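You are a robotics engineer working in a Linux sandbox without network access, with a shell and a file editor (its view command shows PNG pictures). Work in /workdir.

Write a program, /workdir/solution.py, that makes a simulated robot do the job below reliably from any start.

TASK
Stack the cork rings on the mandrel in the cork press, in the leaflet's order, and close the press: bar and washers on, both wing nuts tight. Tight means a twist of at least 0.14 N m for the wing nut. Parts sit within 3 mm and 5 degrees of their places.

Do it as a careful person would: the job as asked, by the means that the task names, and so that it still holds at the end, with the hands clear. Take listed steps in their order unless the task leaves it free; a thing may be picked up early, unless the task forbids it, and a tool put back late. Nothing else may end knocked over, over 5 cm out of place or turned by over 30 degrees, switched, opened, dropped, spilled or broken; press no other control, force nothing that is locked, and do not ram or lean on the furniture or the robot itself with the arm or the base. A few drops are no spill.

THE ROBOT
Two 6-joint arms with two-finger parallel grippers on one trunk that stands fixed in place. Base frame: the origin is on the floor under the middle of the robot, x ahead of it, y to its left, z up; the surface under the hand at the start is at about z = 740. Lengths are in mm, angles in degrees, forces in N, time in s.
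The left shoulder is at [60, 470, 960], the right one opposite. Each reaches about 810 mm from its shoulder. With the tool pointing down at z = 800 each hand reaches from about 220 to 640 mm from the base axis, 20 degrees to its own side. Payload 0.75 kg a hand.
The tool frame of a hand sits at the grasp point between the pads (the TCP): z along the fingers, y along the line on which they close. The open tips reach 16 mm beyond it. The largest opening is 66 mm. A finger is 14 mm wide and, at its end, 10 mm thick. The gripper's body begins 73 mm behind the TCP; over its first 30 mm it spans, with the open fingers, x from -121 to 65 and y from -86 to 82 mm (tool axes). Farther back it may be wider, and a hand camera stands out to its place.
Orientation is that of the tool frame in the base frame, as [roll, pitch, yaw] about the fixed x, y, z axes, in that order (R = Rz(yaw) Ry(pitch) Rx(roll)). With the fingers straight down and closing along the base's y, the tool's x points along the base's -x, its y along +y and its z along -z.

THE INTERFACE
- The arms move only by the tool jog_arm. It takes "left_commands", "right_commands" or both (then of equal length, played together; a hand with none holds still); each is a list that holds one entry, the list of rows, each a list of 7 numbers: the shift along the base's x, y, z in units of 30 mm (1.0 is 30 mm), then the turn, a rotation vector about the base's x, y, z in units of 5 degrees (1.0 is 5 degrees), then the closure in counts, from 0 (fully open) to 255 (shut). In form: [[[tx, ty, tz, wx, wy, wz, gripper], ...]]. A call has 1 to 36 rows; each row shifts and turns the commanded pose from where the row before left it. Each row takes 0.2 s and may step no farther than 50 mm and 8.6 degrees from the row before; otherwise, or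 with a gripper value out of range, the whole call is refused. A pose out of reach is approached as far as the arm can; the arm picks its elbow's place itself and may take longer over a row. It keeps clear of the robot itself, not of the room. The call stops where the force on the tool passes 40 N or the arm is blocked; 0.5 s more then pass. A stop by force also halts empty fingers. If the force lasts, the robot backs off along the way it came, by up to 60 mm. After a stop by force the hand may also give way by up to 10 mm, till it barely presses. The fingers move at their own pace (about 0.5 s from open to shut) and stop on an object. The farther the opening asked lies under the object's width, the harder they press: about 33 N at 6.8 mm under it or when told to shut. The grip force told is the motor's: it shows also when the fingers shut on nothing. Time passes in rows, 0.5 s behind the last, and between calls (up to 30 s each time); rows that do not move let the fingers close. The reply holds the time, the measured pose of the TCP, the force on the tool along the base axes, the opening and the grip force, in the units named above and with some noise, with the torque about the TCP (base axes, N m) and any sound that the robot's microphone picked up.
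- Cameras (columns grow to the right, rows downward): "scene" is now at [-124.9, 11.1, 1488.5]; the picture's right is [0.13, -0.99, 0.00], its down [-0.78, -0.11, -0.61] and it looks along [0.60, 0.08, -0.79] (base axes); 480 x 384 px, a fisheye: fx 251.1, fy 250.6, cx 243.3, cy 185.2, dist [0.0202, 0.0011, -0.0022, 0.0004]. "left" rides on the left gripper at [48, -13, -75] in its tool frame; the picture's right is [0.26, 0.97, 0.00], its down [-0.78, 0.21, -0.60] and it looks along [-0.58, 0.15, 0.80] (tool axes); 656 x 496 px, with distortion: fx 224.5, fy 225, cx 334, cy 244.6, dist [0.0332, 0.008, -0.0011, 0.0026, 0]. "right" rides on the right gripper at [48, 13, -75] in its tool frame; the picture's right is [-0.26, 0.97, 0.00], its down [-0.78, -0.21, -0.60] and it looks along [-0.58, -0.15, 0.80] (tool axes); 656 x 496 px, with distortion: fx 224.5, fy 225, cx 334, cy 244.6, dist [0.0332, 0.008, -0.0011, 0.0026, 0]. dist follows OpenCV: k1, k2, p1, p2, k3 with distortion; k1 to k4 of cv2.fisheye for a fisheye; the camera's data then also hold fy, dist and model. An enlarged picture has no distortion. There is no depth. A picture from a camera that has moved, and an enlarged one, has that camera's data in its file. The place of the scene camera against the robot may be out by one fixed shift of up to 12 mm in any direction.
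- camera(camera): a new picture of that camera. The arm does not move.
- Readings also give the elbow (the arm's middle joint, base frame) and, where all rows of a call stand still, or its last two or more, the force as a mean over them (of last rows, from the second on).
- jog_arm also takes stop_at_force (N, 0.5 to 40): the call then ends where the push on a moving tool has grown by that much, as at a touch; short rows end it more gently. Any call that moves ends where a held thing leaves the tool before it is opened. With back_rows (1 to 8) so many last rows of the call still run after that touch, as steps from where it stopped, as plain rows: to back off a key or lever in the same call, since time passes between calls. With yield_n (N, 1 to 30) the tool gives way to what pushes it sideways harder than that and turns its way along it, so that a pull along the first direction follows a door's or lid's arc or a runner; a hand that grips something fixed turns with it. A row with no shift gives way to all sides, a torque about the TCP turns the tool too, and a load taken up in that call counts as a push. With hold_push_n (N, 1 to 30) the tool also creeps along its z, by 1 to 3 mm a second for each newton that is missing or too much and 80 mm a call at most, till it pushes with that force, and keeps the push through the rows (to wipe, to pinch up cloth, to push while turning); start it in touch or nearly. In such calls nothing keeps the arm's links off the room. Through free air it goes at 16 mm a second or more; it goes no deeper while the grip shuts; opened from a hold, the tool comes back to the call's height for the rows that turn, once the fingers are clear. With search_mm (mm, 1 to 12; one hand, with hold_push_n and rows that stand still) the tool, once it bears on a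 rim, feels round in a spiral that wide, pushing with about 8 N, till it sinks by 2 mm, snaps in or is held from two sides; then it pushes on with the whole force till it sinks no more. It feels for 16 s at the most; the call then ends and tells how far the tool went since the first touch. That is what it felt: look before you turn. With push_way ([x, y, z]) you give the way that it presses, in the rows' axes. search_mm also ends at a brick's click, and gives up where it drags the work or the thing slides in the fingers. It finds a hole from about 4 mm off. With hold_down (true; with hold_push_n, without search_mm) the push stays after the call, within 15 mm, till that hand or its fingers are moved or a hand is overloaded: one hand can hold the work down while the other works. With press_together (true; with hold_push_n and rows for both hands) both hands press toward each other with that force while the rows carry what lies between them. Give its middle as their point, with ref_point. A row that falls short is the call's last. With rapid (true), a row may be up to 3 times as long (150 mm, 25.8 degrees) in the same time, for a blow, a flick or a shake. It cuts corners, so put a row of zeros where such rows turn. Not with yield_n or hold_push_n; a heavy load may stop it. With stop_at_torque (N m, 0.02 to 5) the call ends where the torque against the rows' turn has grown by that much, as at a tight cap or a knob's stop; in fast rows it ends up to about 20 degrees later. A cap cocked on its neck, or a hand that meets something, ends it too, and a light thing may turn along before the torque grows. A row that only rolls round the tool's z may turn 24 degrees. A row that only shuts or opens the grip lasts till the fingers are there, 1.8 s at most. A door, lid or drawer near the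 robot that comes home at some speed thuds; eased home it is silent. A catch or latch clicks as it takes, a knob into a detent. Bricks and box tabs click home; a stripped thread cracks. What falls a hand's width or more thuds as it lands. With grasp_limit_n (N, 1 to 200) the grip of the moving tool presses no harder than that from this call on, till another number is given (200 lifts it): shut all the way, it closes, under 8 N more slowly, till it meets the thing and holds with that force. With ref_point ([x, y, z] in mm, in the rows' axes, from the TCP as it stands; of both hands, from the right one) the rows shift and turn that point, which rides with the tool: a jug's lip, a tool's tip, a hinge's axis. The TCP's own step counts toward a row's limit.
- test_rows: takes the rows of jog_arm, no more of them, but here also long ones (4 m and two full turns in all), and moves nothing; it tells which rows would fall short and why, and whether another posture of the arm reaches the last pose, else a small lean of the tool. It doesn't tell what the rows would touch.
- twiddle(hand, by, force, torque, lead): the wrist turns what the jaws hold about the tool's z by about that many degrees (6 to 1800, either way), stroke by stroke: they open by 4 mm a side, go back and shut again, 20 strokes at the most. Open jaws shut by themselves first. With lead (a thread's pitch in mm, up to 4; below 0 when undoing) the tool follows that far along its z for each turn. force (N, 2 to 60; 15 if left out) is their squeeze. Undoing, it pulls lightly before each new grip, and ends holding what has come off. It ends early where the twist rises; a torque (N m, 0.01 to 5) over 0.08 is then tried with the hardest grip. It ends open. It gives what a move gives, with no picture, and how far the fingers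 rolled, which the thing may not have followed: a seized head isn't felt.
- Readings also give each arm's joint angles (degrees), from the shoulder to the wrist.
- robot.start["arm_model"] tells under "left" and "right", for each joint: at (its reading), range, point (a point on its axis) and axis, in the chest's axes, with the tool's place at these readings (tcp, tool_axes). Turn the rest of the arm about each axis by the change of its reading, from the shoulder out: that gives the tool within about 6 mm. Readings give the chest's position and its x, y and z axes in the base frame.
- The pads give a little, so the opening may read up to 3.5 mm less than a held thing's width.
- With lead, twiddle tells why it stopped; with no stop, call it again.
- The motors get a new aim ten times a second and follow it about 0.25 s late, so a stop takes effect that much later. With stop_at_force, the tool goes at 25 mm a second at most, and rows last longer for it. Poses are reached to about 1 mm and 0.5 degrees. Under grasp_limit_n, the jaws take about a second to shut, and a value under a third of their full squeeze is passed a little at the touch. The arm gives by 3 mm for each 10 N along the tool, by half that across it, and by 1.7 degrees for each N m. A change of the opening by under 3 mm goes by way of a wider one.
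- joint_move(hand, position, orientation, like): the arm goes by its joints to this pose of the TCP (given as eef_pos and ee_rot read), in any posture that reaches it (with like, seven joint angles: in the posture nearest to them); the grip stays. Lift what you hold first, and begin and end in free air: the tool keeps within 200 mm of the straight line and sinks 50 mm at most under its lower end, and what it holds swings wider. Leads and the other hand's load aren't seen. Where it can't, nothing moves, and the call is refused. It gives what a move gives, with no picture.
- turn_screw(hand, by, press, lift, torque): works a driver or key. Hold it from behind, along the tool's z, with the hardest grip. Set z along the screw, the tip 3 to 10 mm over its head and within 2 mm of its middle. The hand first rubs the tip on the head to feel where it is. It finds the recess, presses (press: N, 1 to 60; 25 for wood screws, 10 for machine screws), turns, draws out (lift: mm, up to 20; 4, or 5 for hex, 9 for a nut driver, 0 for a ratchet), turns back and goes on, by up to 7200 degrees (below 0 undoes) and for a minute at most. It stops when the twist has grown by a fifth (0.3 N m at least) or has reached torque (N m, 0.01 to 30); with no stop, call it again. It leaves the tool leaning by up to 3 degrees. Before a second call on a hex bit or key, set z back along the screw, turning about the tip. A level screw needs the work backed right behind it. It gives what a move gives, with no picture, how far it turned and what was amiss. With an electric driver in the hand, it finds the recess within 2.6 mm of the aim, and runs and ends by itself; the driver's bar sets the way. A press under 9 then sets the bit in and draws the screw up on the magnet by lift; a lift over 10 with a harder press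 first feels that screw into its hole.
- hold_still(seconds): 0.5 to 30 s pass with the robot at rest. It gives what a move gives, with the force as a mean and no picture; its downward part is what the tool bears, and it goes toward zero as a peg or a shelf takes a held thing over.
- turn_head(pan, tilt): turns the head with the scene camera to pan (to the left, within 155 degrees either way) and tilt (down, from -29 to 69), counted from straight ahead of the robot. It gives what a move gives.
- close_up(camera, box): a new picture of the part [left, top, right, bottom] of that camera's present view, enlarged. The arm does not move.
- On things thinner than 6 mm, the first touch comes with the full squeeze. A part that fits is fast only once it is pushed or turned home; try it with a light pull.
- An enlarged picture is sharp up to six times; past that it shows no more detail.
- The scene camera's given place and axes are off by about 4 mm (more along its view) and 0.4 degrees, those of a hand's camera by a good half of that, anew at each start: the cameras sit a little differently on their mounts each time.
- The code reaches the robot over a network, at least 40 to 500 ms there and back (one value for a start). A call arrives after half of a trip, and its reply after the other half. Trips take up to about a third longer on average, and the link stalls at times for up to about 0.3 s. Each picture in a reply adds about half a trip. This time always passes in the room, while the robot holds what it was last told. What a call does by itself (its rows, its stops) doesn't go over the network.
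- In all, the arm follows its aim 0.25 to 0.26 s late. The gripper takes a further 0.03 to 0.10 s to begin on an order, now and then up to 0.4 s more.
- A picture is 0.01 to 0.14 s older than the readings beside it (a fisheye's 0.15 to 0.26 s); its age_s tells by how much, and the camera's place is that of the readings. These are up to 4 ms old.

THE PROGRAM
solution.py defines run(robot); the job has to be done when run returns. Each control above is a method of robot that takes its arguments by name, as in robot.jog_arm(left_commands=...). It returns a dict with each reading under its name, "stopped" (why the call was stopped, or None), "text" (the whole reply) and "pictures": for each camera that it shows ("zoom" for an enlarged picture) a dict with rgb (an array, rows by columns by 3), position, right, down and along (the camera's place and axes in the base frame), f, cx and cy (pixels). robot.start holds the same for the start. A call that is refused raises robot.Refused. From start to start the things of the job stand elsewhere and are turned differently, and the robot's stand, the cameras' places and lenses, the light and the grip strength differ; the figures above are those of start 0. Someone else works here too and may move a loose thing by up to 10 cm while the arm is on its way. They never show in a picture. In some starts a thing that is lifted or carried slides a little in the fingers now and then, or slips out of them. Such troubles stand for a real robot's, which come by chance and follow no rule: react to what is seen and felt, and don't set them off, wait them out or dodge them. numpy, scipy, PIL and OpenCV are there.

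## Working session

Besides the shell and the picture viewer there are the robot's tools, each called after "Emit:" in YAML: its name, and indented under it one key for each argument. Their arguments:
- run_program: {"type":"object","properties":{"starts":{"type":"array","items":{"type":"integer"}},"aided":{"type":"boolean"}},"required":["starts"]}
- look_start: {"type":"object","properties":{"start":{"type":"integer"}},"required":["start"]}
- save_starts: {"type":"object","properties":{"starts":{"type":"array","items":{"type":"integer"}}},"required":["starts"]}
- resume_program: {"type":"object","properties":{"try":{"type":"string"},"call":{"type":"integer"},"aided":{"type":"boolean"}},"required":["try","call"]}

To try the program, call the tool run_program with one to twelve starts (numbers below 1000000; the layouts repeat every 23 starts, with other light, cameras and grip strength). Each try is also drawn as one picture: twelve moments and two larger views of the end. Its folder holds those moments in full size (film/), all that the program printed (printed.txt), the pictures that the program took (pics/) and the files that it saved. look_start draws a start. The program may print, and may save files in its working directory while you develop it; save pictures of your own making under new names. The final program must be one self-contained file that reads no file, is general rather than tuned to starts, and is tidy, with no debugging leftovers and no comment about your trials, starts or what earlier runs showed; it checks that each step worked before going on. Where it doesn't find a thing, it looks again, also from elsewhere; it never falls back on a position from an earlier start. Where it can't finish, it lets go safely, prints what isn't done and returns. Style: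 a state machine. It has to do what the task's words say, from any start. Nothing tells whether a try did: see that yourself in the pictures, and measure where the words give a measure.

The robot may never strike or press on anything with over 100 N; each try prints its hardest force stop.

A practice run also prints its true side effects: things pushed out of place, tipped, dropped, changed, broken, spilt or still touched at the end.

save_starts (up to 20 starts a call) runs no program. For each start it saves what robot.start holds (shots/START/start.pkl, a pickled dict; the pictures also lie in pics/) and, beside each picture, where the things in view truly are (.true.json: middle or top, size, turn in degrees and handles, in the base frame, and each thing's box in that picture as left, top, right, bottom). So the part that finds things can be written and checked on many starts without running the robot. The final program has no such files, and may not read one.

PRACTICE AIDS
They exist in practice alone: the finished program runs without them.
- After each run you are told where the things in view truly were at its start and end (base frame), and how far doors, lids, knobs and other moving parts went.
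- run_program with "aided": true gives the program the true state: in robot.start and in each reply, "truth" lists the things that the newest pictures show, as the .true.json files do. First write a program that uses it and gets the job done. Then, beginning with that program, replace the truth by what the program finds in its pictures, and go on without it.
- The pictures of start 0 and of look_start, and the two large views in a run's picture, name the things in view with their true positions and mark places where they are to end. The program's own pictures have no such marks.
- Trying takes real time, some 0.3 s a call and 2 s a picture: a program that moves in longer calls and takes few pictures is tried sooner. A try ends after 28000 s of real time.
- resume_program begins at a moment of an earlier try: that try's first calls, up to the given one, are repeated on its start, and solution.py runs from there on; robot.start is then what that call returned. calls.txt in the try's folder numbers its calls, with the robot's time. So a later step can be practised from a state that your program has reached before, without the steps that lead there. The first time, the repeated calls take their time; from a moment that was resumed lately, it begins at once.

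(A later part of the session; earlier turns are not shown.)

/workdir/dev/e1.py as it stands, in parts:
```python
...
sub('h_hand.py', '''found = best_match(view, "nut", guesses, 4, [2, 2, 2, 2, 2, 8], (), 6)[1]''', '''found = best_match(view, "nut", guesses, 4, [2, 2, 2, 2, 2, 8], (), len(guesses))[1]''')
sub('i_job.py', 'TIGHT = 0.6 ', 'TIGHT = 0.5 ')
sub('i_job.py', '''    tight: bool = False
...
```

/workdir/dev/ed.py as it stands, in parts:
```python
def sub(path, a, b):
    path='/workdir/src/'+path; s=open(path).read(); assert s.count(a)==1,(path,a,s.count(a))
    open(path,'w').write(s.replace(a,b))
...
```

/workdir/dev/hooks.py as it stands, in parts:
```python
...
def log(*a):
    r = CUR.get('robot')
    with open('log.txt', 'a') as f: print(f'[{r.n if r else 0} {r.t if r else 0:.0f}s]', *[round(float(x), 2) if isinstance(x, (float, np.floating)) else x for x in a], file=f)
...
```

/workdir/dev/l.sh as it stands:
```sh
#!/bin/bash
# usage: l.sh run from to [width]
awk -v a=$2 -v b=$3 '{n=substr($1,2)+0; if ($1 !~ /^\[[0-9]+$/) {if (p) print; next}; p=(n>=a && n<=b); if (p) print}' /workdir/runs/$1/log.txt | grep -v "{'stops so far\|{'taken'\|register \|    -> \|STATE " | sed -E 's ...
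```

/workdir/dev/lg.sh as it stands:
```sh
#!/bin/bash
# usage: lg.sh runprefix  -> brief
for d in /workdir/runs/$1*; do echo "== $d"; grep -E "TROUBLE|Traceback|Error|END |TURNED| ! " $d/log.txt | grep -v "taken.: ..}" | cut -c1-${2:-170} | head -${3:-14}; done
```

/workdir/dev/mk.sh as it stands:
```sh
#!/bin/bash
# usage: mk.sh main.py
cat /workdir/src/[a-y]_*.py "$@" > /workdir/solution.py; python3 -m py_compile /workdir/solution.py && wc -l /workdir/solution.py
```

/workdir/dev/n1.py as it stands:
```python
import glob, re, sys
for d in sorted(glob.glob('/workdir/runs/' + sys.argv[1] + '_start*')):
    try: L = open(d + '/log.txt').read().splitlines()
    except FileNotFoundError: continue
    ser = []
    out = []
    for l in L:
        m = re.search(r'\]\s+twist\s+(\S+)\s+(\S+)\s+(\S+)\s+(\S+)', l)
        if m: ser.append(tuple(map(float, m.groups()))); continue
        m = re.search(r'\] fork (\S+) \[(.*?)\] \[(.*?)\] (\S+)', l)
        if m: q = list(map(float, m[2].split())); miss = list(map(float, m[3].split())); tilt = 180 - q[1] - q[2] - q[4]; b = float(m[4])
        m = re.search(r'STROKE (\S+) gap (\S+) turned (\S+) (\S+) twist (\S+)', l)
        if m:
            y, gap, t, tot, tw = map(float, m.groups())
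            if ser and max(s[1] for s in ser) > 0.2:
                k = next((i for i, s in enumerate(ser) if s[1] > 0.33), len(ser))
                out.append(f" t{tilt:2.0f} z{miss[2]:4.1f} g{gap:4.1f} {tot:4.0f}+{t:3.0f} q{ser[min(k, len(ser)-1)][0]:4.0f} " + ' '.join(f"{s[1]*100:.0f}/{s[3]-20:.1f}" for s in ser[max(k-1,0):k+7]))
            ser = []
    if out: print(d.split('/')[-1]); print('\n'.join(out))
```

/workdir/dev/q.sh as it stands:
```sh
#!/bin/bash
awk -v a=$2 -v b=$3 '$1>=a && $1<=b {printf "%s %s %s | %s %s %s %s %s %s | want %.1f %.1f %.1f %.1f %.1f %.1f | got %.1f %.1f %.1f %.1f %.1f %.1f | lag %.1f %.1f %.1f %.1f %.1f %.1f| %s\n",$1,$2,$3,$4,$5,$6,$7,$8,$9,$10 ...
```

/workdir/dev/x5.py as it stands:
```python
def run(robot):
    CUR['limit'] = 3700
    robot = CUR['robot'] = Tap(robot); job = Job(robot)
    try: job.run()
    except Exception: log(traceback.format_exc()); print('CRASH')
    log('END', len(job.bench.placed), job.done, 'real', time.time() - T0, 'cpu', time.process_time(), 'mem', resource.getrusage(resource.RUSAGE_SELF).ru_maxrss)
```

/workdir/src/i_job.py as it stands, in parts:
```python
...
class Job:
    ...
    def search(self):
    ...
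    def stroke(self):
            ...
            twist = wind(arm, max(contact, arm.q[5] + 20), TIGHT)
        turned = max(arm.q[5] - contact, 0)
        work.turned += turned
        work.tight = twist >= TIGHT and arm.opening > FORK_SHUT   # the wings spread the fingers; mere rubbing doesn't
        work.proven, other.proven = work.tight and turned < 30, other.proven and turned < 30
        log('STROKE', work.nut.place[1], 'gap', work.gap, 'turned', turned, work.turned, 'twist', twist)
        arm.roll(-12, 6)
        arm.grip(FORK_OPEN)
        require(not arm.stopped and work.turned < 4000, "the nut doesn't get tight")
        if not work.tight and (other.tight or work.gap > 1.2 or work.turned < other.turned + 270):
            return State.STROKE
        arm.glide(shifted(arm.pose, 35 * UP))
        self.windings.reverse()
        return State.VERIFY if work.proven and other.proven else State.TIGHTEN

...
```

Emit:
run_program:
  starts: [137,142,131,120,121,126]

```text
start 137: the program ran to its end; ended at 1735 s after 1000 calls; force stops 0; side effects: none; picture: runs/041_start137/film.png
truly, at the start (base frame, mm): burl cork ring middle [521.0, 471.0, 746.0], turned 81.0 degrees; trim cork ring middle [384.0, 172.0, 743.0], turned -77.0 degrees; plain cork ring middle [685.0, 346.0, 746.0], turned -45.0 degrees; plain cork ring middle [400.0, 72.0, 746.0], turned -98.0 degrees; plain cork ring middle [376.0, 240.0, 746.0], turned 43.0 degrees; trim cork ring middle [576.0, 138.0, 755.0], turned 167.0 degrees; plain cork ring middle [559.0, 244.0, 754.0], turned 39.0 degrees; plain cork ring middle [439.0, 17.0, 746.0], turned -140.0 degrees; plain cork ring middle [380.0, -103.0, 746.0], turned -46.0 degrees; burl cork ring middle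 [495.0, 163.0, 754.0], turned 102.0 degrees; steel mandrel middle [591.0, -370.0, 836.0], turned 90.0 degrees; press bar middle [677.0, -300.0, 747.0], turned -111.0 degrees; wide washer middle [448.0, -441.0, 741.0], turned -169.0 degrees; wide washer middle [417.0, -157.0, 741.0], turned 157.0 degrees; wing nut middle [379.0, -421.0, 749.0], turned -44.0 degrees; wing nut middle [508.0, -167.0, 749.0], turned -7.0 degrees
truly, at the end (base frame, mm): burl cork ring middle [525.0, -30.0, 789.0], turned 114.0 degrees; burl cork ring middle [526.0, -30.0, 896.0], turned -73.0 degrees; trim cork ring middle [525.0, -30.0, 798.0], turned -123.0 degrees; plain cork ring middle [526.0, -30.0, 864.0], turned -50.0 degrees; plain cork ring middle [525.0, -30.0, 833.0], turned -167.0 degrees; plain cork ring middle [525.0, -30.0, 852.0], turned -72.0 degrees; trim cork ring middle [525.0, -30.0, 842.0], turned -152.0 degrees; plain cork ring middle [526.0, -30.0, 877.0], turned 65.0 degrees; plain cork ring middle [525.0, -30.0, 820.0], turned -151.0 degrees; plain cork ring middle [525.0, -30.0, 808.0], turned -22.0 degrees; trim cork ring middle [526.0, -30.0, 886.0], turned -168.0 degrees; burl cork ring middle [525.0, -30.0, 776.0], turned 78.0 degrees; steel mandrel middle [525.0, -30.0, 832.0], turned 30.0 degrees; press bar middle [525.0, -31.0, 909.0], turned -91.0 degrees; wide washer middle [526.0, 28.0, 917.0], turned 151.0 degrees; wide washer middle [524.0, -88.0, 917.0], turned 93.0 degrees
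The press is stacked and closed.

start 142: the program ran to its end; ended at 2352 s after 1150 calls; force stops 0; side effects: none; picture: runs/041_start142/film.png
truly, at the start (base frame, mm): burl cork ring middle [654.0, 352.0, 746.0], turned -68.0 degrees; burl cork ring middle [501.0, 353.0, 754.0], turned 20.0 degrees; trim cork ring middle [419.0, 50.0, 743.0], turned 2.0 degrees; plain cork ring middle [715.0, 290.0, 746.0], turned 90.0 degrees; plain cork ring middle [418.0, -53.0, 746.0], turned -157.0 degrees; plain cork ring middle [620.0, 49.0, 746.0], turned 74.0 degrees; trim cork ring middle [506.0, 97.0, 743.0], turned 127.0 degrees; plain cork ring middle [418.0, 340.0, 751.0], turned -16.0 degrees; plain cork ring middle [511.0, 295.0, 754.0], turned 47.0 degrees; plain cork ring middle [366.0, 229.0, 746.0], turned 160.0 degrees; trim cork ring middle [401.0, 397.0, 743.0], turned -16.0 degrees; burl cork ring middle [545.0, 432.0, 746.0], turned -83.0 degrees; steel mandrel middle [617.0, -380.0, 836.0], turned 92.0 degrees; press bar middle [469.0, -485.0, 747.0], turned -56.0 degrees; wide washer middle [540.0, -151.0, 741.0], turned 41.0 degrees; wide washer middle [423.0, 14.0, 741.0], turned -5.0 degrees
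truly, at the end (base frame, mm): burl cork ring middle [524.0, -30.0, 896.0], turned -142.0 degrees; burl cork ring middle [525.0, -30.0, 776.0], turned 86.0 degrees; trim cork ring middle [525.0, -30.0, 798.0], turned -31.0 degrees; plain cork ring middle [524.0, -30.0, 852.0], turned 35.0 degrees; plain cork ring middle [525.0, -30.0, 808.0], turned -153.0 degrees; plain cork ring middle [524.0, -30.0, 877.0], turned 90.0 degrees; trim cork ring middle [524.0, -30.0, 842.0], turned 164.0 degrees; plain cork ring middle [524.0, -30.0, 864.0], turned 87.0 degrees; plain cork ring middle [525.0, -30.0, 820.0], turned 141.0 degrees; plain cork ring middle [525.0, -30.0, 833.0], turned 40.0 degrees; trim cork ring middle [524.0, -30.0, 887.0], turned 30.0 degrees; burl cork ring middle [525.0, -30.0, 789.0], turned -11.0 degrees; steel mandrel middle [525.0, -30.0, 832.0], turned 148.0 degrees; press bar middle [525.0, -30.0, 909.0], turned 90.0 degrees; wide washer middle [526.0, 28.0, 917.0], turned -2.0 degrees; wide washer middle [526.0, -88.0, 917.0], turned -25.0 degrees
The press is stacked and closed.

start 131: the program ran to its end; ended at 2147 s after 1053 calls; force stops 0; side effects: none; picture: runs/041_start131/film.png
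truly, at the start (base frame, mm): burl cork ring middle [295.0, 317.0, 746.0], turned -100.0 degrees; burl cork ring middle [485.0, 139.0, 759.0], turned 92.0 degrees; trim cork ring middle [578.0, 297.0, 743.0], turned 179.0 degrees; plain cork ring middle [408.0, 223.0, 758.0], turned 156.0 degrees; plain cork ring middle [581.0, -108.0, 746.0], turned 14.0 degrees; plain cork ring middle [286.0, 190.0, 746.0], turned 145.0 degrees; trim cork ring middle [466.0, 429.0, 743.0], turned 89.0 degrees; plain cork ring middle [520.0, 50.0, 746.0], turned 19.0 degrees; plain cork ring middle [293.0, -69.0, 746.0], turned 39.0 degrees; plain cork ring middle [313.0, 82.0, 746.0], turned -19.0 degrees; trim cork ring middle [453.0, 79.0, 746.0], turned 16.0 degrees; burl cork ring middle [346.0, 447.0, 746.0], turned -31.0 degrees; steel mandrel middle [491.0, -370.0, 836.0], turned 90.0 degrees; press bar middle [385.0, -198.0, 756.0], turned -30.0 degrees; wide washer middle [499.0, -13.0, 741.0], turned -21.0 degrees; wide washer middle [296.0, -5.0, 741.0], turned -13.0 degrees
truly, at the end (base frame, mm): burl cork ring middle [426.0, -30.0, 896.0], turned -1.0 degrees; burl cork ring middle [425.0, -30.0, 776.0], turned -177.0 degrees; trim cork ring middle [425.0, -30.0, 798.0], turned -90.0 degrees; plain cork ring middle [426.0, -31.0, 877.0], turned -105.0 degrees; plain cork ring middle [426.0, -31.0, 833.0], turned 63.0 degrees; plain cork ring middle [426.0, -31.0, 852.0], turned -128.0 degrees; trim cork ring middle [426.0, -31.0, 842.0], turned -35.0 degrees; plain cork ring middle [426.0, -31.0, 864.0], turned 22.0 degrees; plain cork ring middle [425.0, -31.0, 808.0], turned -5.0 degrees; plain cork ring middle [426.0, -31.0, 820.0], turned -14.0 degrees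; trim cork ring middle [426.0, -31.0, 886.0], turned 29.0 degrees; burl cork ring middle [425.0, -30.0, 789.0], turned 76.0 degrees; steel mandrel middle [426.0, -30.0, 832.0], turned 0.0 degrees; press bar middle [426.0, -29.0, 909.0], turned -90.0 degrees; wide washer middle [425.0, 28.0, 917.0], turned -70.0 degrees; wide washer middle [425.0, -88.0, 917.0], turned -40.0 degrees
The press is stacked and closed.

start 120: the program ran to its end; ended at 2082 s after 1123 calls; force stops 0; side effects: none; picture: runs/041_start120/film.png
truly, at the start (base frame, mm): burl cork ring middle [463.0, 49.0, 746.0], turned -115.0 degrees; burl cork ring middle [640.0, 82.0, 746.0], turned 14.0 degrees; trim cork ring middle [379.0, 225.0, 751.0], turned 124.0 degrees; plain cork ring middle [320.0, 279.0, 746.0], turned -167.0 degrees; plain cork ring middle [434.0, 404.0, 746.0], turned -63.0 degrees; plain cork ring middle [611.0, 189.0, 746.0], turned -68.0 degrees; trim cork ring middle [335.0, -25.0, 743.0], turned -132.0 degrees; plain cork ring middle [405.0, 4.0, 746.0], turned -154.0 degrees; plain cork ring middle [352.0, -118.0, 746.0], turned -76.0 degrees; plain cork ring middle [567.0, -18.0, 746.0], turned -44.0 degrees; trim cork ring middle [516.0, 297.0, 751.0], turned -147.0 degrees; burl cork ring middle [640.0, -124.0, 746.0], turned 91.0 degrees; steel mandrel middle [488.0, -394.0, 836.0], turned 99.0 degrees; press bar middle [372.0, -215.0, 747.0], turned -172.0 degrees; wide washer middle [511.0, -296.0, 746.0], turned -13.0 degrees; wide washer middle [409.0, -510.0, 741.0], turned -43.0 degrees
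truly, at the end (base frame, mm): burl cork ring middle [475.0, -80.0, 789.0], turned -120.0 degrees; burl cork ring middle [476.0, -80.0, 896.0], turned 14.0 degrees; trim cork ring middle [476.0, -80.0, 887.0], turned -42.0 degrees; plain cork ring middle [475.0, -80.0, 852.0], turned -90.0 degrees; plain cork ring middle [475.0, -80.0, 833.0], turned -38.0 degrees; plain cork ring middle [475.0, -80.0, 864.0], turned -150.0 degrees; trim cork ring middle [475.0, -80.0, 842.0], turned -113.0 degrees; plain cork ring middle [475.0, -80.0, 820.0], turned -150.0 degrees; plain cork ring middle [475.0, -80.0, 808.0], turned -15.0 degrees; plain cork ring middle [475.0, -80.0, 877.0], turned -49.0 degrees; trim cork ring middle [475.0, -80.0, 798.0], turned 169.0 degrees; burl cork ring middle [475.0, -80.0, 776.0], turned 33.0 degrees; steel mandrel middle [475.0, -80.0, 832.0], turned -180.0 degrees; press bar middle [476.0, -80.0, 909.0], turned -90.0 degrees; wide washer middle [475.0, -23.0, 917.0], turned -11.0 degrees; wide washer middle [475.0, -139.0, 917.0], turned 96.0 degrees
The press is stacked and closed.

start 121: the program ran to its end; ended at 1772 s after 1017 calls; force stops 1, the hardest at 45 N; side effects: none; picture: runs/041_start121/film.png
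truly, at the start (base frame, mm): burl cork ring middle [599.0, 212.0, 746.0], turned 40.0 degrees; burl cork ring middle [340.0, -33.0, 746.0], turned -27.0 degrees; trim cork ring middle [614.0, -111.0, 743.0], turned -81.0 degrees; plain cork ring middle [373.0, 120.0, 759.0], turned 131.0 degrees; plain cork ring middle [285.0, 308.0, 746.0], turned 79.0 degrees; plain cork ring middle [280.0, -206.0, 746.0], turned 74.0 degrees; trim cork ring middle [531.0, -80.0, 743.0], turned 105.0 degrees; plain cork ring middle [529.0, 106.0, 752.0], turned -24.0 degrees; plain cork ring middle [462.0, 173.0, 754.0], turned -45.0 degrees; plain cork ring middle [526.0, -186.0, 746.0], turned -34.0 degrees; trim cork ring middle [271.0, 111.0, 743.0], turned -89.0 degrees; burl cork ring middle [468.0, 69.0, 754.0], turned -69.0 degrees; steel mandrel middle [491.0, -470.0, 836.0], turned 90.0 degrees; press bar middle [511.0, -320.0, 755.0], turned 135.0 degrees; wide washer middle [492.0, -257.0, 741.0], turned -125.0 degrees; wing nut middle [275.0, -408.0, 749.0], turned -31.0 degrees
truly, at the end (base frame, mm): burl cork ring middle [425.0, -130.0, 896.0], turned -61.0 degrees; burl cork ring middle [425.0, -130.0, 776.0], turned -27.0 degrees; trim cork ring middle [425.0, -130.0, 887.0], turned -53.0 degrees; plain cork ring middle [425.0, -130.0, 833.0], turned 70.0 degrees; plain cork ring middle [425.0, -130.0, 877.0], turned 157.0 degrees; plain cork ring middle [425.0, -130.0, 808.0], turned 88.0 degrees; trim cork ring middle [425.0, -130.0, 842.0], turned 156.0 degrees; plain cork ring middle [425.0, -130.0, 864.0], turned -71.0 degrees; plain cork ring middle [425.0, -130.0, 852.0], turned -152.0 degrees; plain cork ring middle [425.0, -130.0, 820.0],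 turned -89.0 degrees; trim cork ring middle [425.0, -130.0, 798.0], turned 151.0 degrees; burl cork ring middle [425.0, -130.0, 789.0], turned -87.0 degrees; steel mandrel middle [425.0, -130.0, 832.0], turned 0.0 degrees; press bar middle [426.0, -129.0, 909.0], turned -90.0 degrees; wide washer middle [425.0, -72.0, 917.0], turned -159.0 degrees; wide washer middle [425.0, -188.0, 917.0], turned -79.0 degrees
The press is stacked and closed.

start 126: the program ran to its end; ended at 2254 s after 1036 calls; force stops 0; side effects: none; picture: runs/041_start126/film.png
truly, at the start (base frame, mm): burl cork ring middle [333.0, 289.0, 746.0], turned -20.0 degrees; burl cork ring middle [410.0, 487.0, 754.0], turned 71.0 degrees; trim cork ring middle [474.0, 667.0, 743.0], turned -91.0 degrees; plain cork ring middle [342.0, 608.0, 746.0], turned 19.0 degrees; plain cork ring middle [545.0, 213.0, 746.0], turned -64.0 degrees; plain cork ring middle [646.0, 388.0, 746.0], turned -42.0 degrees; trim cork ring middle [475.0, 438.0, 756.0], turned -100.0 degrees; plain cork ring middle [341.0, 712.0, 746.0], turned 95.0 degrees; plain cork ring middle [311.0, 429.0, 746.0], turned 178.0 degrees; plain cork ring middle [580.0, 274.0, 746.0], turned 170.0 degrees; trim cork ring middle [414.0, 637.0, 743.0], turned -37.0 degrees; burl cork ring middle [539.0, 411.0, 754.0], turned -77.0 degrees; steel mandrel middle [534.0, -134.0, 836.0], turned 90.0 degrees; press bar middle [599.0, -46.0, 752.0], turned 136.0 degrees; wide washer middle [419.0, 94.0, 741.0], turned -149.0 degrees; wing nut middle [549.0, -262.0, 749.0], turned -116.0 degrees
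truly, at the end (base frame, mm): burl cork ring middle [475.0, 220.0, 776.0], turned -85.0 degrees; burl cork ring middle [476.0, 219.0, 896.0], turned -60.0 degrees; trim cork ring middle [475.0, 220.0, 798.0], turned 145.0 degrees; plain cork ring middle [476.0, 219.0, 833.0], turned -160.0 degrees; plain cork ring middle [476.0, 219.0, 877.0], turned 67.0 degrees; plain cork ring middle [475.0, 220.0, 808.0], turned -95.0 degrees; trim cork ring middle [476.0, 219.0, 842.0], turned -50.0 degrees; plain cork ring middle [475.0, 220.0, 820.0], turned -91.0 degrees; plain cork ring middle [476.0, 219.0, 852.0], turned 20.0 degrees; plain cork ring middle [476.0, 219.0, 864.0], turned -87.0 degrees; trim cork ring middle [476.0, 219.0, 887.0], turned -173.0 degrees; burl cork ring middle [475.0, 220.0, 789.0], turned 5.0 degrees; steel mandrel middle [475.0, 220.0, 832.0], turned 149.0 degrees; press bar middle [475.0, 220.0, 909.0], turned 91.0 degrees; wide washer middle [475.0, 161.0, 917.0], turned -30.0 degrees; wide washer middle [475.0, 277.0, 917.0], turned -170.0 degrees
The press is stacked and closed.
```

```bash
cd /workdir; dev/lg.sh 041 150 40 | grep -v "row [23] (.* hand): the held thing left"; python3 dev/n1.py 041
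```

```text
== /workdir/runs/041_start120
[195 412s] TROUBLE the red didn't go on
[496 979s] TROUBLE the red wasn't gripped
[504 1008s] TROUBLE the red isn't where it was seen
[1123 2082s] END 18 True real 2520.87 cpu 468.45 mem 343860
== /workdir/runs/041_start121
[73 167s] TROUBLE the mandrel didn't go on
[107 220s] TROUBLE the burl didn't go on
[610 1118s]    ! jog_arm {'stopped': 'stopped in row 1 (right hand): the force on the tool passed its limit at 45 N (the readings are from after the s
[611 1121s] TROUBLE the nut wasn't gripped
[667 1232s] TROUBLE the nut didn't take the thread
[1017 1772s] END 18 True real 1830.7 cpu 316.63 mem 207052
== /workdir/runs/041_start126
[125 358s] TROUBLE the mandrel didn't go on
[156 418s] TROUBLE the burl didn't go on
[550 1290s] TROUBLE the washer isn't where it was seen
[694 1662s] TROUBLE the nut didn't take the thread
[1036 2254s] END 18 True real 2680.76 cpu 612.79 mem 341908
== /workdir/runs/041_start131
[324 678s] TROUBLE the plain lies otherwise than it seemed
[444 901s] TROUBLE the bar lies otherwise than it seemed
[458 923s] TROUBLE the bar wasn't gripped
[598 1204s] TROUBLE the nut lies otherwise than it seemed
[599 1237s] TROUBLE there is no way to take the nut
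[1053 2147s] END 18 True real 2414.13 cpu 540.3 mem 211176
== /workdir/runs/041_start137
[62 139s] TROUBLE the mandrel wasn't gripped
[172 340s] TROUBLE the red didn't go on
[473 854s] TROUBLE the burl didn't go on
[1000 1735s] END 18 True real 2148.25 cpu 344.71 mem 202428
== /workdir/runs/041_start142
[320 726s] TROUBLE the plain didn't go on
[384 852s] TROUBLE the plain didn't go on
[611 1366s] TROUBLE the fingers didn't get astride the nut
[639 1420s] TROUBLE the fingers didn't get astride the nut
[707 1548s] TROUBLE the fingers didn't get astride the nut
[713 1563s] TROUBLE the hand couldn't get there
[1150 2352s] END 18 True real 2749.13 cpu 327.7 mem 202184
041_start120
 t 4 z-0.4 g-0.3 1922+ 65 q   8 28/1.0 65/1.2
 t19 z-1.2 g-0.2 1879+ 47 q  -8 29/0.7 35/1.1 48/1.4 63/2.1
 t 5 z-0.0 g-1.6 1931+  9 q   6 9/0.5 35/1.2 77/2.1
 t19 z 0.8 g-0.1 1884+  5 q -10 17/0.6 36/1.6 68/2.7
041_start121
 t 0 z 0.0 g 0.0 1928+ 75 q  14 28/0.7 42/1.2 76/1.2
 t 6 z 1.1 g-0.3 1914+142 q  84 25/1.2 69/1.5
 t-1 z-1.9 g-1.1 1936+  9 q  13 5/0.0 35/1.1 90/1.7
 t 6 z-1.2 g-1.2 1923+  9 q  83 25/0.9 63/1.0
041_start126
 t 3 z 2.0 g 0.1 1911+ 27 q -36 23/0.7
 t 2 z-0.5 g-0.5 1919+  8 q -23 23/-0.1 42/1.2 69/1.3
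 t-0 z 1.0 g 0.2 1947+ 62 q  10 26/0.7 68/1.3
 t 3 z-0.1 g-1.7 1926+  7 q -24 7/0.6 45/0.6 68/0.6
 t-1 z-0.8 g-1.2 1955+  7 q   9 4/0.2 41/0.8 71/0.6
041_start131
 t 3 z 0.2 g 0.2 1913+ 61 q   1 32/1.2 79/1.8
 t 9 z 0.1 g-0.3 1871+ 57 q  18 29/1.0 58/2.1
 t 2 z 0.4 g-1.5 1920+  8 q  -1 17/0.2 39/1.2 64/1.7
 t 9 z 0.1 g-0.3 1878+  7 q  17 14/0.4 45/1.6 63/2.1
041_start137
 t25 z 0.7 g 1.1 1877+142 q  83 31/1.2 34/1.5 70/2.7
 t16 z 1.1 g-0.5 1869+ 52 q   1 28/1.5 39/1.6 55/1.7
 t25 z-0.6 g 0.1 1880+  3 q  83 11/0.4 45/1.1 62/1.8
 t16 z 1.2 g-0.8 1874+  6 q  -1 32/0.9 55/2.0
041_start142
 t15 z 2.4 g-0.9 1873+ 49 q   0 31/1.2 58/1.4
 t24 z-1.4 g 0.7 1964+175 q 128 17/0.6
 t24 z-0.5 g-0.2 1990+ 27 q  97 28/1.1 35/1.5 26/1.1 15/0.8 20/1.6 16/1.8 15/2.3 24/2.5
 t24 z-1.7 g 0.1 2017+ 27 q 122 27/2.2
 t24 z 0.9 g-0.1 2019+  1 q  95 13/1.3 46/1.6 42/2.4 82/2.4
 t14 z 2.7 g-0.7 1878+  5 q  -6 9/0.0 36/1.3 48/1.8 64/2.1
```

View /workdir/runs/041_start142/film.png

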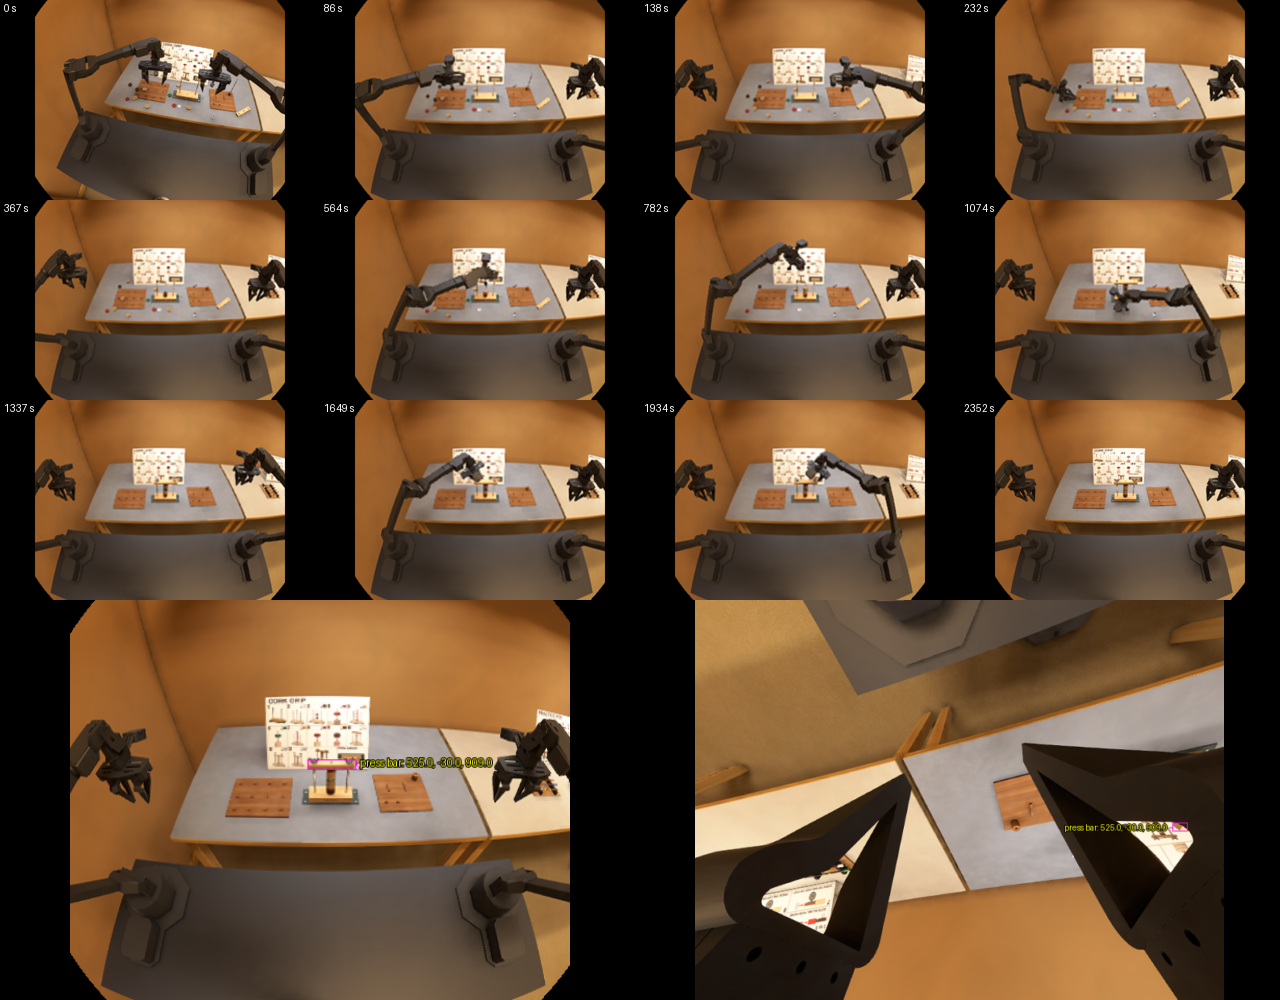

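```bash
cd /workdir; dev/l.sh 041_start142 596 740 150 | grep -v "twist" | head -60; dev/q.sh 041_start142 600 640;  dev/l.sh 041_start121 598 625 170; dev/l.sh 041_start131 590 640 200 | head -24
```

```text
601 fitted nut 0.62 [0.63 -0.2 0.77] 931.27 0.53 33.79
611 fork -77.82 [-46.1 46.8 41.8 4.8 68. -77.2] [-2.22 0.5 -4.53] -4.26
611 TROUBLE the fingers didn't get astride the nut
619 fitted nut 0.62 [-0.51 0.97 -0.68] 930.59 0.77 33.6
624 fork -78.12 [-46. 42.6 49.1 5.1 60.8 -77.1] [0.85 -0.17 4.27] -1.34
629 fitted nut 0.58 [0.2 -0.43 0.03] 930.62 1.1 57.12
639 fork -99.92 [-46. 43. 48. 4.7 61.2 -99.] [1.4 -2.34 6.64] 2.36
639 TROUBLE the fingers didn't get astride the nut
647 fitted nut 0.61 [0.33 -0.89 -0.16] 930.46 0.31 58.37
657 fork -100.7 [-46.1 46.9 41.3 4.9 67.5 -99.6] [0.4 -1.24 -0.93] 2.62
662 fitted nut 0.72 [0.04 0.88 -0.06] 930.4 1.26 56.89
672 fork -99.04 [-45.9 46.4 42.1 4.9 67.2 -98.2] [0.93 0.44 -0.2] -0.52
677 fitted nut 0.73 [-0.24 -0.12 -1.67] 928.73 0.79 58.4
681 fork -100.37 [-45.9 46.4 42.1 4.8 67.4 -99.] [0.42 0.81 1.19] 1.29
686 fitted nut 0.73 [0.47 0.51 0.02] 928.75 1.22 59.53
692 fork -101.25 [-45.9 46.2 43.1 4.8 66. -99.4] [1.07 -0.87 -1.29] 2.6
697 fitted nut 0.72 [-0.64 -0.5 -1.03] 927.72 0.08 57.65
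707 fork -100.04 [-46.1 46.3 41.7 4.8 67.1 -99.4] [0.79 -2.48 6.39] -4.5
707 TROUBLE the fingers didn't get astride the nut
713 TROUBLE the hand couldn't get there
716 anchored True [0.04 -2.49 0.66 0.06 -0.82 -0.32]
720 fitted nut 0.62 [0.47 -0.15 -0.76] 926.96 0.11 57.68
730 fork -100.06 [-46.1 46.3 42.6 4.7 66.9 -100.5] [-1.61 -0.98 1.47] 0.03
735 fitted nut 0.71 [0.13 0.42 0.29] 927.25 0.19 59.55
603 1 0 | -46.1 48.5 32.7 4.6 74.9 -77.2 | want 0.1 -1.9 8.8 0.3 -7.2 -0.1 | got 0.2 -2.5 9.8 0.0 -6.9 -0.7 | lag 0.1 -3.1 0.7 0.3 -1.0 -0.2| 1.89
604 1 0 | -45.9 46.0 42.5 4.6 68.0 -77.9 | want -0.1 0.0 0.0 0.3 -1.1 0.5 | got -0.1 -0.2 0.2 0.4 -1.0 0.6 | lag -0.0 -2.9 0.5 0.2 -1.1 -0.1| -1.11
605 1 0 | -46.0 45.8 42.7 5.0 67.0 -77.3 | want -0.0 0.2 0.0 -0.1 -0.3 -0.0 | got 0.0 0.1 0.0 -0.1 -0.8 -0.2 | lag -0.1 -1.1 0.5 -0.0 -0.6 -0.1| 2.64
606 1 0 | -46.0 45.9 42.7 4.9 66.2 -77.5 | want -0.0 0.1 0.0 -0.0 0.5 0.2 | got 0.0 0.0 0.3 -0.1 0.6 0.4 | lag -0.1 -1.0 0.2 0.1 -0.4 -0.3| 1.38
607 1 0 | -46.0 45.9 43.0 4.8 66.8 -77.1 | want 0.0 -0.0 0.0 0.0 -0.4 -0.1 | got 0.0 -0.1 -0.8 0.1 0.3 -0.4 | lag 0.0 -1.5 1.0 0.1 -1.4 -0.3| -2.91
608 1 0 | -46.0 45.8 42.2 4.9 67.1 -77.5 | want -0.0 0.8 -0.7 -0.0 0.7 0.2 | got 0.0 0.9 -1.1 -0.1 0.5 0.3 | lag -0.1 -1.1 0.8 0.1 -1.0 -0.1| -3.08
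609 1 0 | -46.0 46.7 41.1 4.8 67.6 -77.2 | want -0.0 0.1 0.0 0.0 0.5 -0.0 | got 0.0 0.1 -0.2 0.0 0.3 0.0 | lag -0.1 -1.1 1.0 0.2 -0.7 -0.4| 0.36
610 1 0 | -46.0 46.8 40.9 4.8 67.9 -77.2 | want -0.0 0.1 0.0 0.0 0.4 -0.0 | got 0.0 0.1 0.9 0.0 -0.1 0.0 | lag -0.1 -1.1 0.1 0.2 -0.2 -0.4| 3.06
613 1 0 | -46.0 46.8 41.7 4.8 68.1 -77.2 | want -0.0 0.8 -6.2 -0.0 5.5 0.1 | got -0.1 1.0 -7.1 0.0 5.8 0.2 | lag -0.0 -1.2 0.9 0.0 -0.9 -0.3| -3.86
615 1 0 | -46.1 47.8 34.7 4.8 73.8 -77.0 | want 0.0 -3.4 5.3 0.1 -4.6 61.6 | got 0.1 -3.1 5.4 0.2 -4.4 61.6 | lag 0.1 -3.5 1.5 0.1 -1.3 -0.2| -1.97
616 1 0 | -46.0 44.7 40.1 5.0 69.4 -15.4 | want -0.0 -1.2 1.2 -0.1 -1.4 15.4 | got 0.0 -1.6 1.9 0.0 -1.8 14.8 | lag -0.2 -3.1 0.8 -0.1 -0.8 0.4| 2.27
621 1 0 | -46.1 42.9 42.2 4.9 67.6 -77.0 | want 0.1 -0.1 7.3 0.1 -7.0 -0.1 | got 0.2 0.4 7.2 0.1 -7.2 -0.9 | lag 0.1 -1.5 0.6 0.2 -0.6 -0.2| 1.14
622 1 0 | -45.9 43.3 49.4 5.0 60.4 -77.9 | want -0.1 -0.5 0.1 0.0 0.2 0.8 | got 0.0 -0.7 0.0 0.0 0.4 0.9 | lag -0.2 -3.2 0.7 0.2 -0.6 0.0| -0.43
623 1 0 | -45.9 42.6 49.4 5.0 60.8 -77.0 | want -0.1 0.2 0.0 -0.0 -0.1 -0.0 | got -0.1 0.0 0.2 0.1 -0.2 -0.1 | lag -0.2 -1.1 0.5 -0.1 -0.8 -0.2| 1.04
631 1 0 | -46.0 42.4 49.1 5.2 60.9 -99.2 | want -0.0 0.5 0.1 -0.2 -0.2 0.0 | got -0.1 0.4 0.6 -0.4 -0.6 -0.4 | lag -0.1 -0.7 0.7 0.0 -0.7 -0.1| 2.91
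632 1 0 | -46.1 42.8 49.7 4.8 60.3 -99.6 | want 0.1 -0.1 0.0 0.2 -0.1 0.3 | got 0.1 0.0 0.1 0.6 0.1 0.1 | lag 0.0 -2.7 0.6 -0.1 -0.9 0.1| -1.54
633 1 0 | -46.0 42.8 49.8 5.4 60.4 -99.5 | want -0.1 -0.1 0.0 -0.2 -0.3 0.2 | got -0.1 -0.1 -0.1 -0.4 -0.3 0.2 | lag -0.1 -2.8 0.7 -0.2 -0.8 0.1| -0.93
634 1 0 | -46.1 42.7 49.7 5.0 60.1 -99.3 | want 0.1 0.0 0.0 0.0 0.1 0.1 | got 0.1 0.0 0.1 0.2 0.0 0.3 | lag 0.0 -2.8 0.6 -0.1 -0.4 -0.1| 0.52
635 1 0 | -46.0 42.7 49.8 5.2 60.1 -99.0 | want -0.0 0.0 0.0 -0.2 0.0 -0.1 | got -0.1 0.0 0.0 -0.2 0.4 0.0 | lag -0.1 -2.8 0.6 -0.1 -0.8 -0.5| -3.4
636 1 0 | -46.1 42.7 49.8 5.0 60.5 -99.0 | want 0.1 -0.1 0.0 0.0 -0.4 -0.1 | got 0.0 -0.1 -0.1 0.0 -0.3 -0.5 | lag 0.1 -2.7 0.7 0.0 -1.1 -0.1| -1.34
637 1 0 | -46.1 42.6 49.7 5.0 60.2 -99.5 | want 0.1 0.1 0.0 0.0 0.0 0.2 | got 0.1 0.1 1.0 0.1 -0.8 0.5 | lag 0.1 -0.9 -0.3 -0.0 -0.1 -0.1| 1.89
638 1 0 | -46.0 42.7 50.7 5.1 59.4 -99.0 | want -0.0 0.2 -1.5 -0.1 1.3 -0.2 | got 0.0 0.2 -2.9 -0.3 2.1 0.0 | lag -0.1 -0.8 0.3 0.0 -0.8 -0.5| -3.01
599 fitted washer 0.71 [0.69 0.9 -2.1] 916.21 0.18 -80.11
599 PLACED washer 16 0.71 [0.69 0.9 -2.1 -0.09 0.19 0.]
599 move nut 1.14 [1.14] 0.19
599 MOVE right nut [272.07 -410.41 744.36] 2.16 0 0 14.8 28.8 0 to [423.11 -190.77 923.85]
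605 sight nut 0.6 [0.4 -0.75 -0.2 -1.43 -1.39 -0.56] [272.47 -411.16 744.16] 0.18
607 sight nut 0.61 [1.14 0.21 0.8 0.27 -0.25 -0.38] [273.6 -410.94 744.96] 0.48
609 at part [0.61 -0.4 -0.48 -0.04 -0.09 -0.4] 7.59
610 ! jog_arm {'stopped': 'stopped in row 1 (right hand): FORCE
610 gripped 17.0
611 TROUBLE the nut wasn't gripped
612 move nut 1.31 [1.31] 0.26
612 MOVE right nut [272.47 -411.16 744.16] 0.0 10 0 14.8 28.8 0 to [423.11 -190.77 923.85]
614 anchored True [0.09 -1.84 0.27 0.12 -0.21 0.28]
618 sight nut 0.66 [-2.76 -2.5 0.74 -0.56 -0.23 -1.43] [269.71 -413.66 744.89] 0.61
620 sight nut 0.64 [0.6 0.12 0.15 0.58 0.59 -0.1] [270.3 -413.53 745.04] 0.36
622 at part [0.42 -0.1 0.43 -0.17 -0.12 0.25] -1.69
623 gripped 13.3
591 fitted nut 0.53 [0.91 0.36 -1.98] 929.3 0.9 28.2
591 PLACED nut 17 0.53 [0.91 0.36 -1.98 1.05 0.32 158.39]
591 move nut 10.46 [inf inf 10.46] 0.85
591 MOVE right nut [496.09 -186.45 748.82] 117.83 0 0 37.4 51.4 0 to [290. 0. 748.6]
598 sight nut 0.5 [-0.03 0.83 1.95 -0.54 7.85 -6.59] [496.06 -185.62 750.78] 115.77
598 TROUBLE the nut lies otherwise than it seemed
599 move nut inf [inf inf inf] 0.85
599 TROUBLE there is no way to take the nut
605 swept [496.06 -185.62 744.] [('nut', 496.0, -187.0, 749.0, 118, 0.76)]
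605 move nut 10.63 [inf inf 10.63] 0.85
605 MOVE right nut [496.35 -186.71 748.82] 118.37 0 0 37.4 51.4 0 to [290. 0. 748.6]
610 sight nut 0.5 [-0.12 -0.64 -1.08 1.52 3.06 -1.49] [496.23 -187.35 747.73] 115.99
612 sight nut 0.44 [-0.06 0.01 0.53 0.45 -2.45 1.2] [496.17 -187.33 748.26] 116.3
618 down [1.44 0.14 0.93] 9.89
618 at part [1.44 0.14 0.93 0.19 -0.32 0.13] 9.89
620 gripped 36.4
622 inspect 0.5 [-0.8 -0.62 -0.66 -3.13 -1.85 -0.46] 36.4
630 laid [0.78 2.17 0.26 0.23 0.08 0.09] 7.22
634 sight nut 0.48 [-0.05 1.52 -2. -6.22 0.58 0.58] [289.95 1.52 746.6] 113.79
634 move nut 7.29 [inf 7.29 10.52] 0.85
634 MOVE right nut [289.95 1.52 748.6] 113.79 50 0 37.4 51.4 0 to [320. 60. 744.5]
640 sight nut 0.59 [0.78 1.26 -1.22 2.52 -0.96 0.6] [290.73 2.78 747.38] 116.29
```

```bash
cd /workdir/dev; cat > n6.py <<'EOF'
import glob, re, sys
from collections import Counter
C = Counter()
for d in sorted(sum((glob.glob(f'/workdir/runs/{r}_start*') for r in sys.argv[1:]), [])):
    e, worst, cur, n = 0, (0, ''), [], 0
    for l in open(d + '/log.txt'):
        if 'STATE CHOOSE' in l or 'STATE RECOVER' in l or 'STATE TIGHTEN' in l: e += 1
        if 'no way to take' in l: e += 3
        if "wasn't found" in l: e += 10
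        if 'TROUBLE' in l: C[l.split('TROUBLE ')[1].strip()[:50]] += 1
        m = re.search(r'PLACED (\w+)', l)
        if m or 'END ' in l:
            worst = max(worst, (e, m[1] if m else 'tighten')); e = 0
    print(d.split('/')[-1], worst, end='; ')
print(); print(C.most_common())
EOF
python3 n6.py 038 039 040 041; python3 fin.py; cat fin.py
```

```text
038_start100 (5, 'washer'); 038_start104 (5, 'tighten'); 038_start93 (5, 'tighten'); 038_start96 (35, 'tighten'); 038_start98 (8, 'tighten'); 038_start99 (6, 'tighten'); 039_start101 (5, 'tighten'); 039_start102 (7, 'tighten'); 039_start105 (5, 'tighten'); 039_start106 (6, 'tighten'); 039_start107 (5, 'tighten'); 039_start110 (6, 'tighten'); 040_start109 (5, 'tighten'); 040_start112 (6, 'tighten'); 040_start113 (5, 'tighten'); 040_start114 (13, 'tighten'); 040_start119 (7, 'washer'); 040_start94 (11, 'bar'); 041_start120 (6, 'tighten'); 041_start121 (6, 'tighten'); 041_start126 (6, 'tighten'); 041_start131 (10, 'nut'); 041_start137 (5, 'tighten'); 041_start142 (13, 'tighten'); 
[("the plain didn't go on", 14), ("the burl didn't go on", 13), ("the mandrel didn't go on", 8), ('there is no way to take the nut', 8), ("the fingers didn't get astride the nut", 8), ("the hand couldn't get there", 7), ("the red didn't go on", 7), ("the nut didn't take the thread", 4), ("the red isn't where it was seen", 3), ('the bar lies otherwise than it seemed', 3), ('the nut lies otherwise than it seemed', 2), ("the green didn't go on", 2), ("the red wasn't gripped", 2), ('there is no way to take the bar', 2), ('the washer slipped', 1), ("the washer isn't in its place", 1), ("the plain isn't where it was seen", 1), ("the press or its boards weren't found", 1), ('the washer has gone astray', 1), ("the green isn't where it was seen", 1),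 ('the washer lies otherwise than it seemed', 1), ("the washer wasn't gripped", 1), ("the nut isn't where it was seen", 1), ('the nut has turned in the fingers', 1), ("the nut wasn't gripped", 1), ("the washer isn't where it was seen", 1), ('the plain lies otherwise than it seemed', 1), ("the bar wasn't gripped", 1), ("the mandrel wasn't gripped", 1)]
unused var higher in grip
unused var part in levels
2787 lines
"""Build the final file from src/ (debug lines stripped) and lint it."""
import glob, re, ast, sys, collections
text=''.join(open(f).read() for f in sorted(glob.glob('/workdir/src/[a-y]_*.py')))
lines=[l for l in text.split('\n') if not re.match(r'\s*(log|shot|save|record)\(',l)]
text='\n'.join(lines).rstrip()+'\n\n\ndef run(robot):\n    Job(robot).run()\n'
out=sys.argv[1] if len(sys.argv)>1 else '/tmp/final.py'
open(out,'w').write(text)
tree=ast.parse(text)
loads=collections.Counter()
for n in ast.walk(tree):
    if isinstance(n,ast.Name) and isinstance(n.ctx,ast.Load): loads[n.id]+=1
    if isinstance(n,ast.Attribute) and isinstance(n.ctx,ast.Load): loads[n.attr]+=1
for n in ast.walk(tree):
    if isinstance(n,(ast.FunctionDef,ast.ClassDef)) and not loads[n.name] and not n.name.startswith('__') and not loads[n.name.upper()] and n.name!='run': print('unused def',n.name)
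    if isinstance(n,ast.Attribute) and isinstance(n.ctx,ast.Store) and not loads[n.attr]: print('unused attr',n.attr,n.lineno)
    if isinstance(n,(ast.Import,ast.ImportFrom)):
        for a in n.names:
            if not loads[a.asname or a.name]: print('unused import',a.name)
    if isinstance(n,ast.FunctionDef):
        st={m.id for m in ast.walk(n) if isinstance(m,ast.Name) and isinstance(m.ctx,ast.Store)}|{a.arg for a in n.args.args}
        ld={m.id for m in ast.walk(n) if isinstance(m,ast.Name) and isinstance(m.ctx,ast.Load)}
        for v in st-ld-{'_','self','cls'}: print('unused var',v,'in',n.name)
for n in tree.body:
    if isinstance(n,ast.Assign):
        for m in ast.walk(n):
            if isinstance(m,ast.Name) and isinstance(m.ctx,ast.Store) and not loads[m.id]: print('unused global',m.id)
import builtins
defined=set(dir(builtins))|{m.id for m in ast.walk(tree) if isinstance(m,ast.Name) and isinstance(m.ctx,ast.Store)}|{m.name for m in ast.walk(tree) if isinstance(m,(ast.FunctionDef,ast.ClassDef,ast.ExceptHandler))}|{m.arg for m in ast.walk(tree) if isinstance(m,ast.arg)}|{a.asname or a.name for m in ast.walk(tree) if isinstance(m,(ast.Import,ast.ImportFrom)) for a in m.names}
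for m in ast.walk(tree):
    if isinstance(m,ast.Name) and m.id not in defined: print('undefined',m.id,m.lineno)
for k,l in enumerate(text.split('\n'),1):
    if len(l)>120: print('long',k,len(l),l.strip()[:60])
print(len(text.split('\n')),'lines')
```

```bash
cd /workdir/dev; cat > e3.py <<'EOF'
from ed import *
sub('i_job.py', '''"the nut doesn't get tight")
''', '''"the nut doesn't get tight")
        self.efforts *= turned < 90
''')
EOF
python3 e3.py; cd ..; sed -i 's/self.efforts \*= turned < 90/if turned > 90:\n            self.efforts = 0/' src/i_job.py; grep -n "turned > 90" -B3 -A4 src/i_job.py; dev/mk.sh dev/hooks.py dev/x5.py
```

```text
507-        arm.roll(-12, 6)
508-        arm.grip(FORK_OPEN)
509-        require(not arm.stopped and work.turned < 4000, "the nut doesn't get tight")
510:        if turned > 90:
511-            self.efforts = 0
512-        if not work.tight and (other.tight or work.gap > 1.2 or work.turned < other.turned + 270):
513-            return State.STROKE
514-        arm.glide(shifted(arm.pose, 35 * UP))
2887 /workdir/solution.py
```

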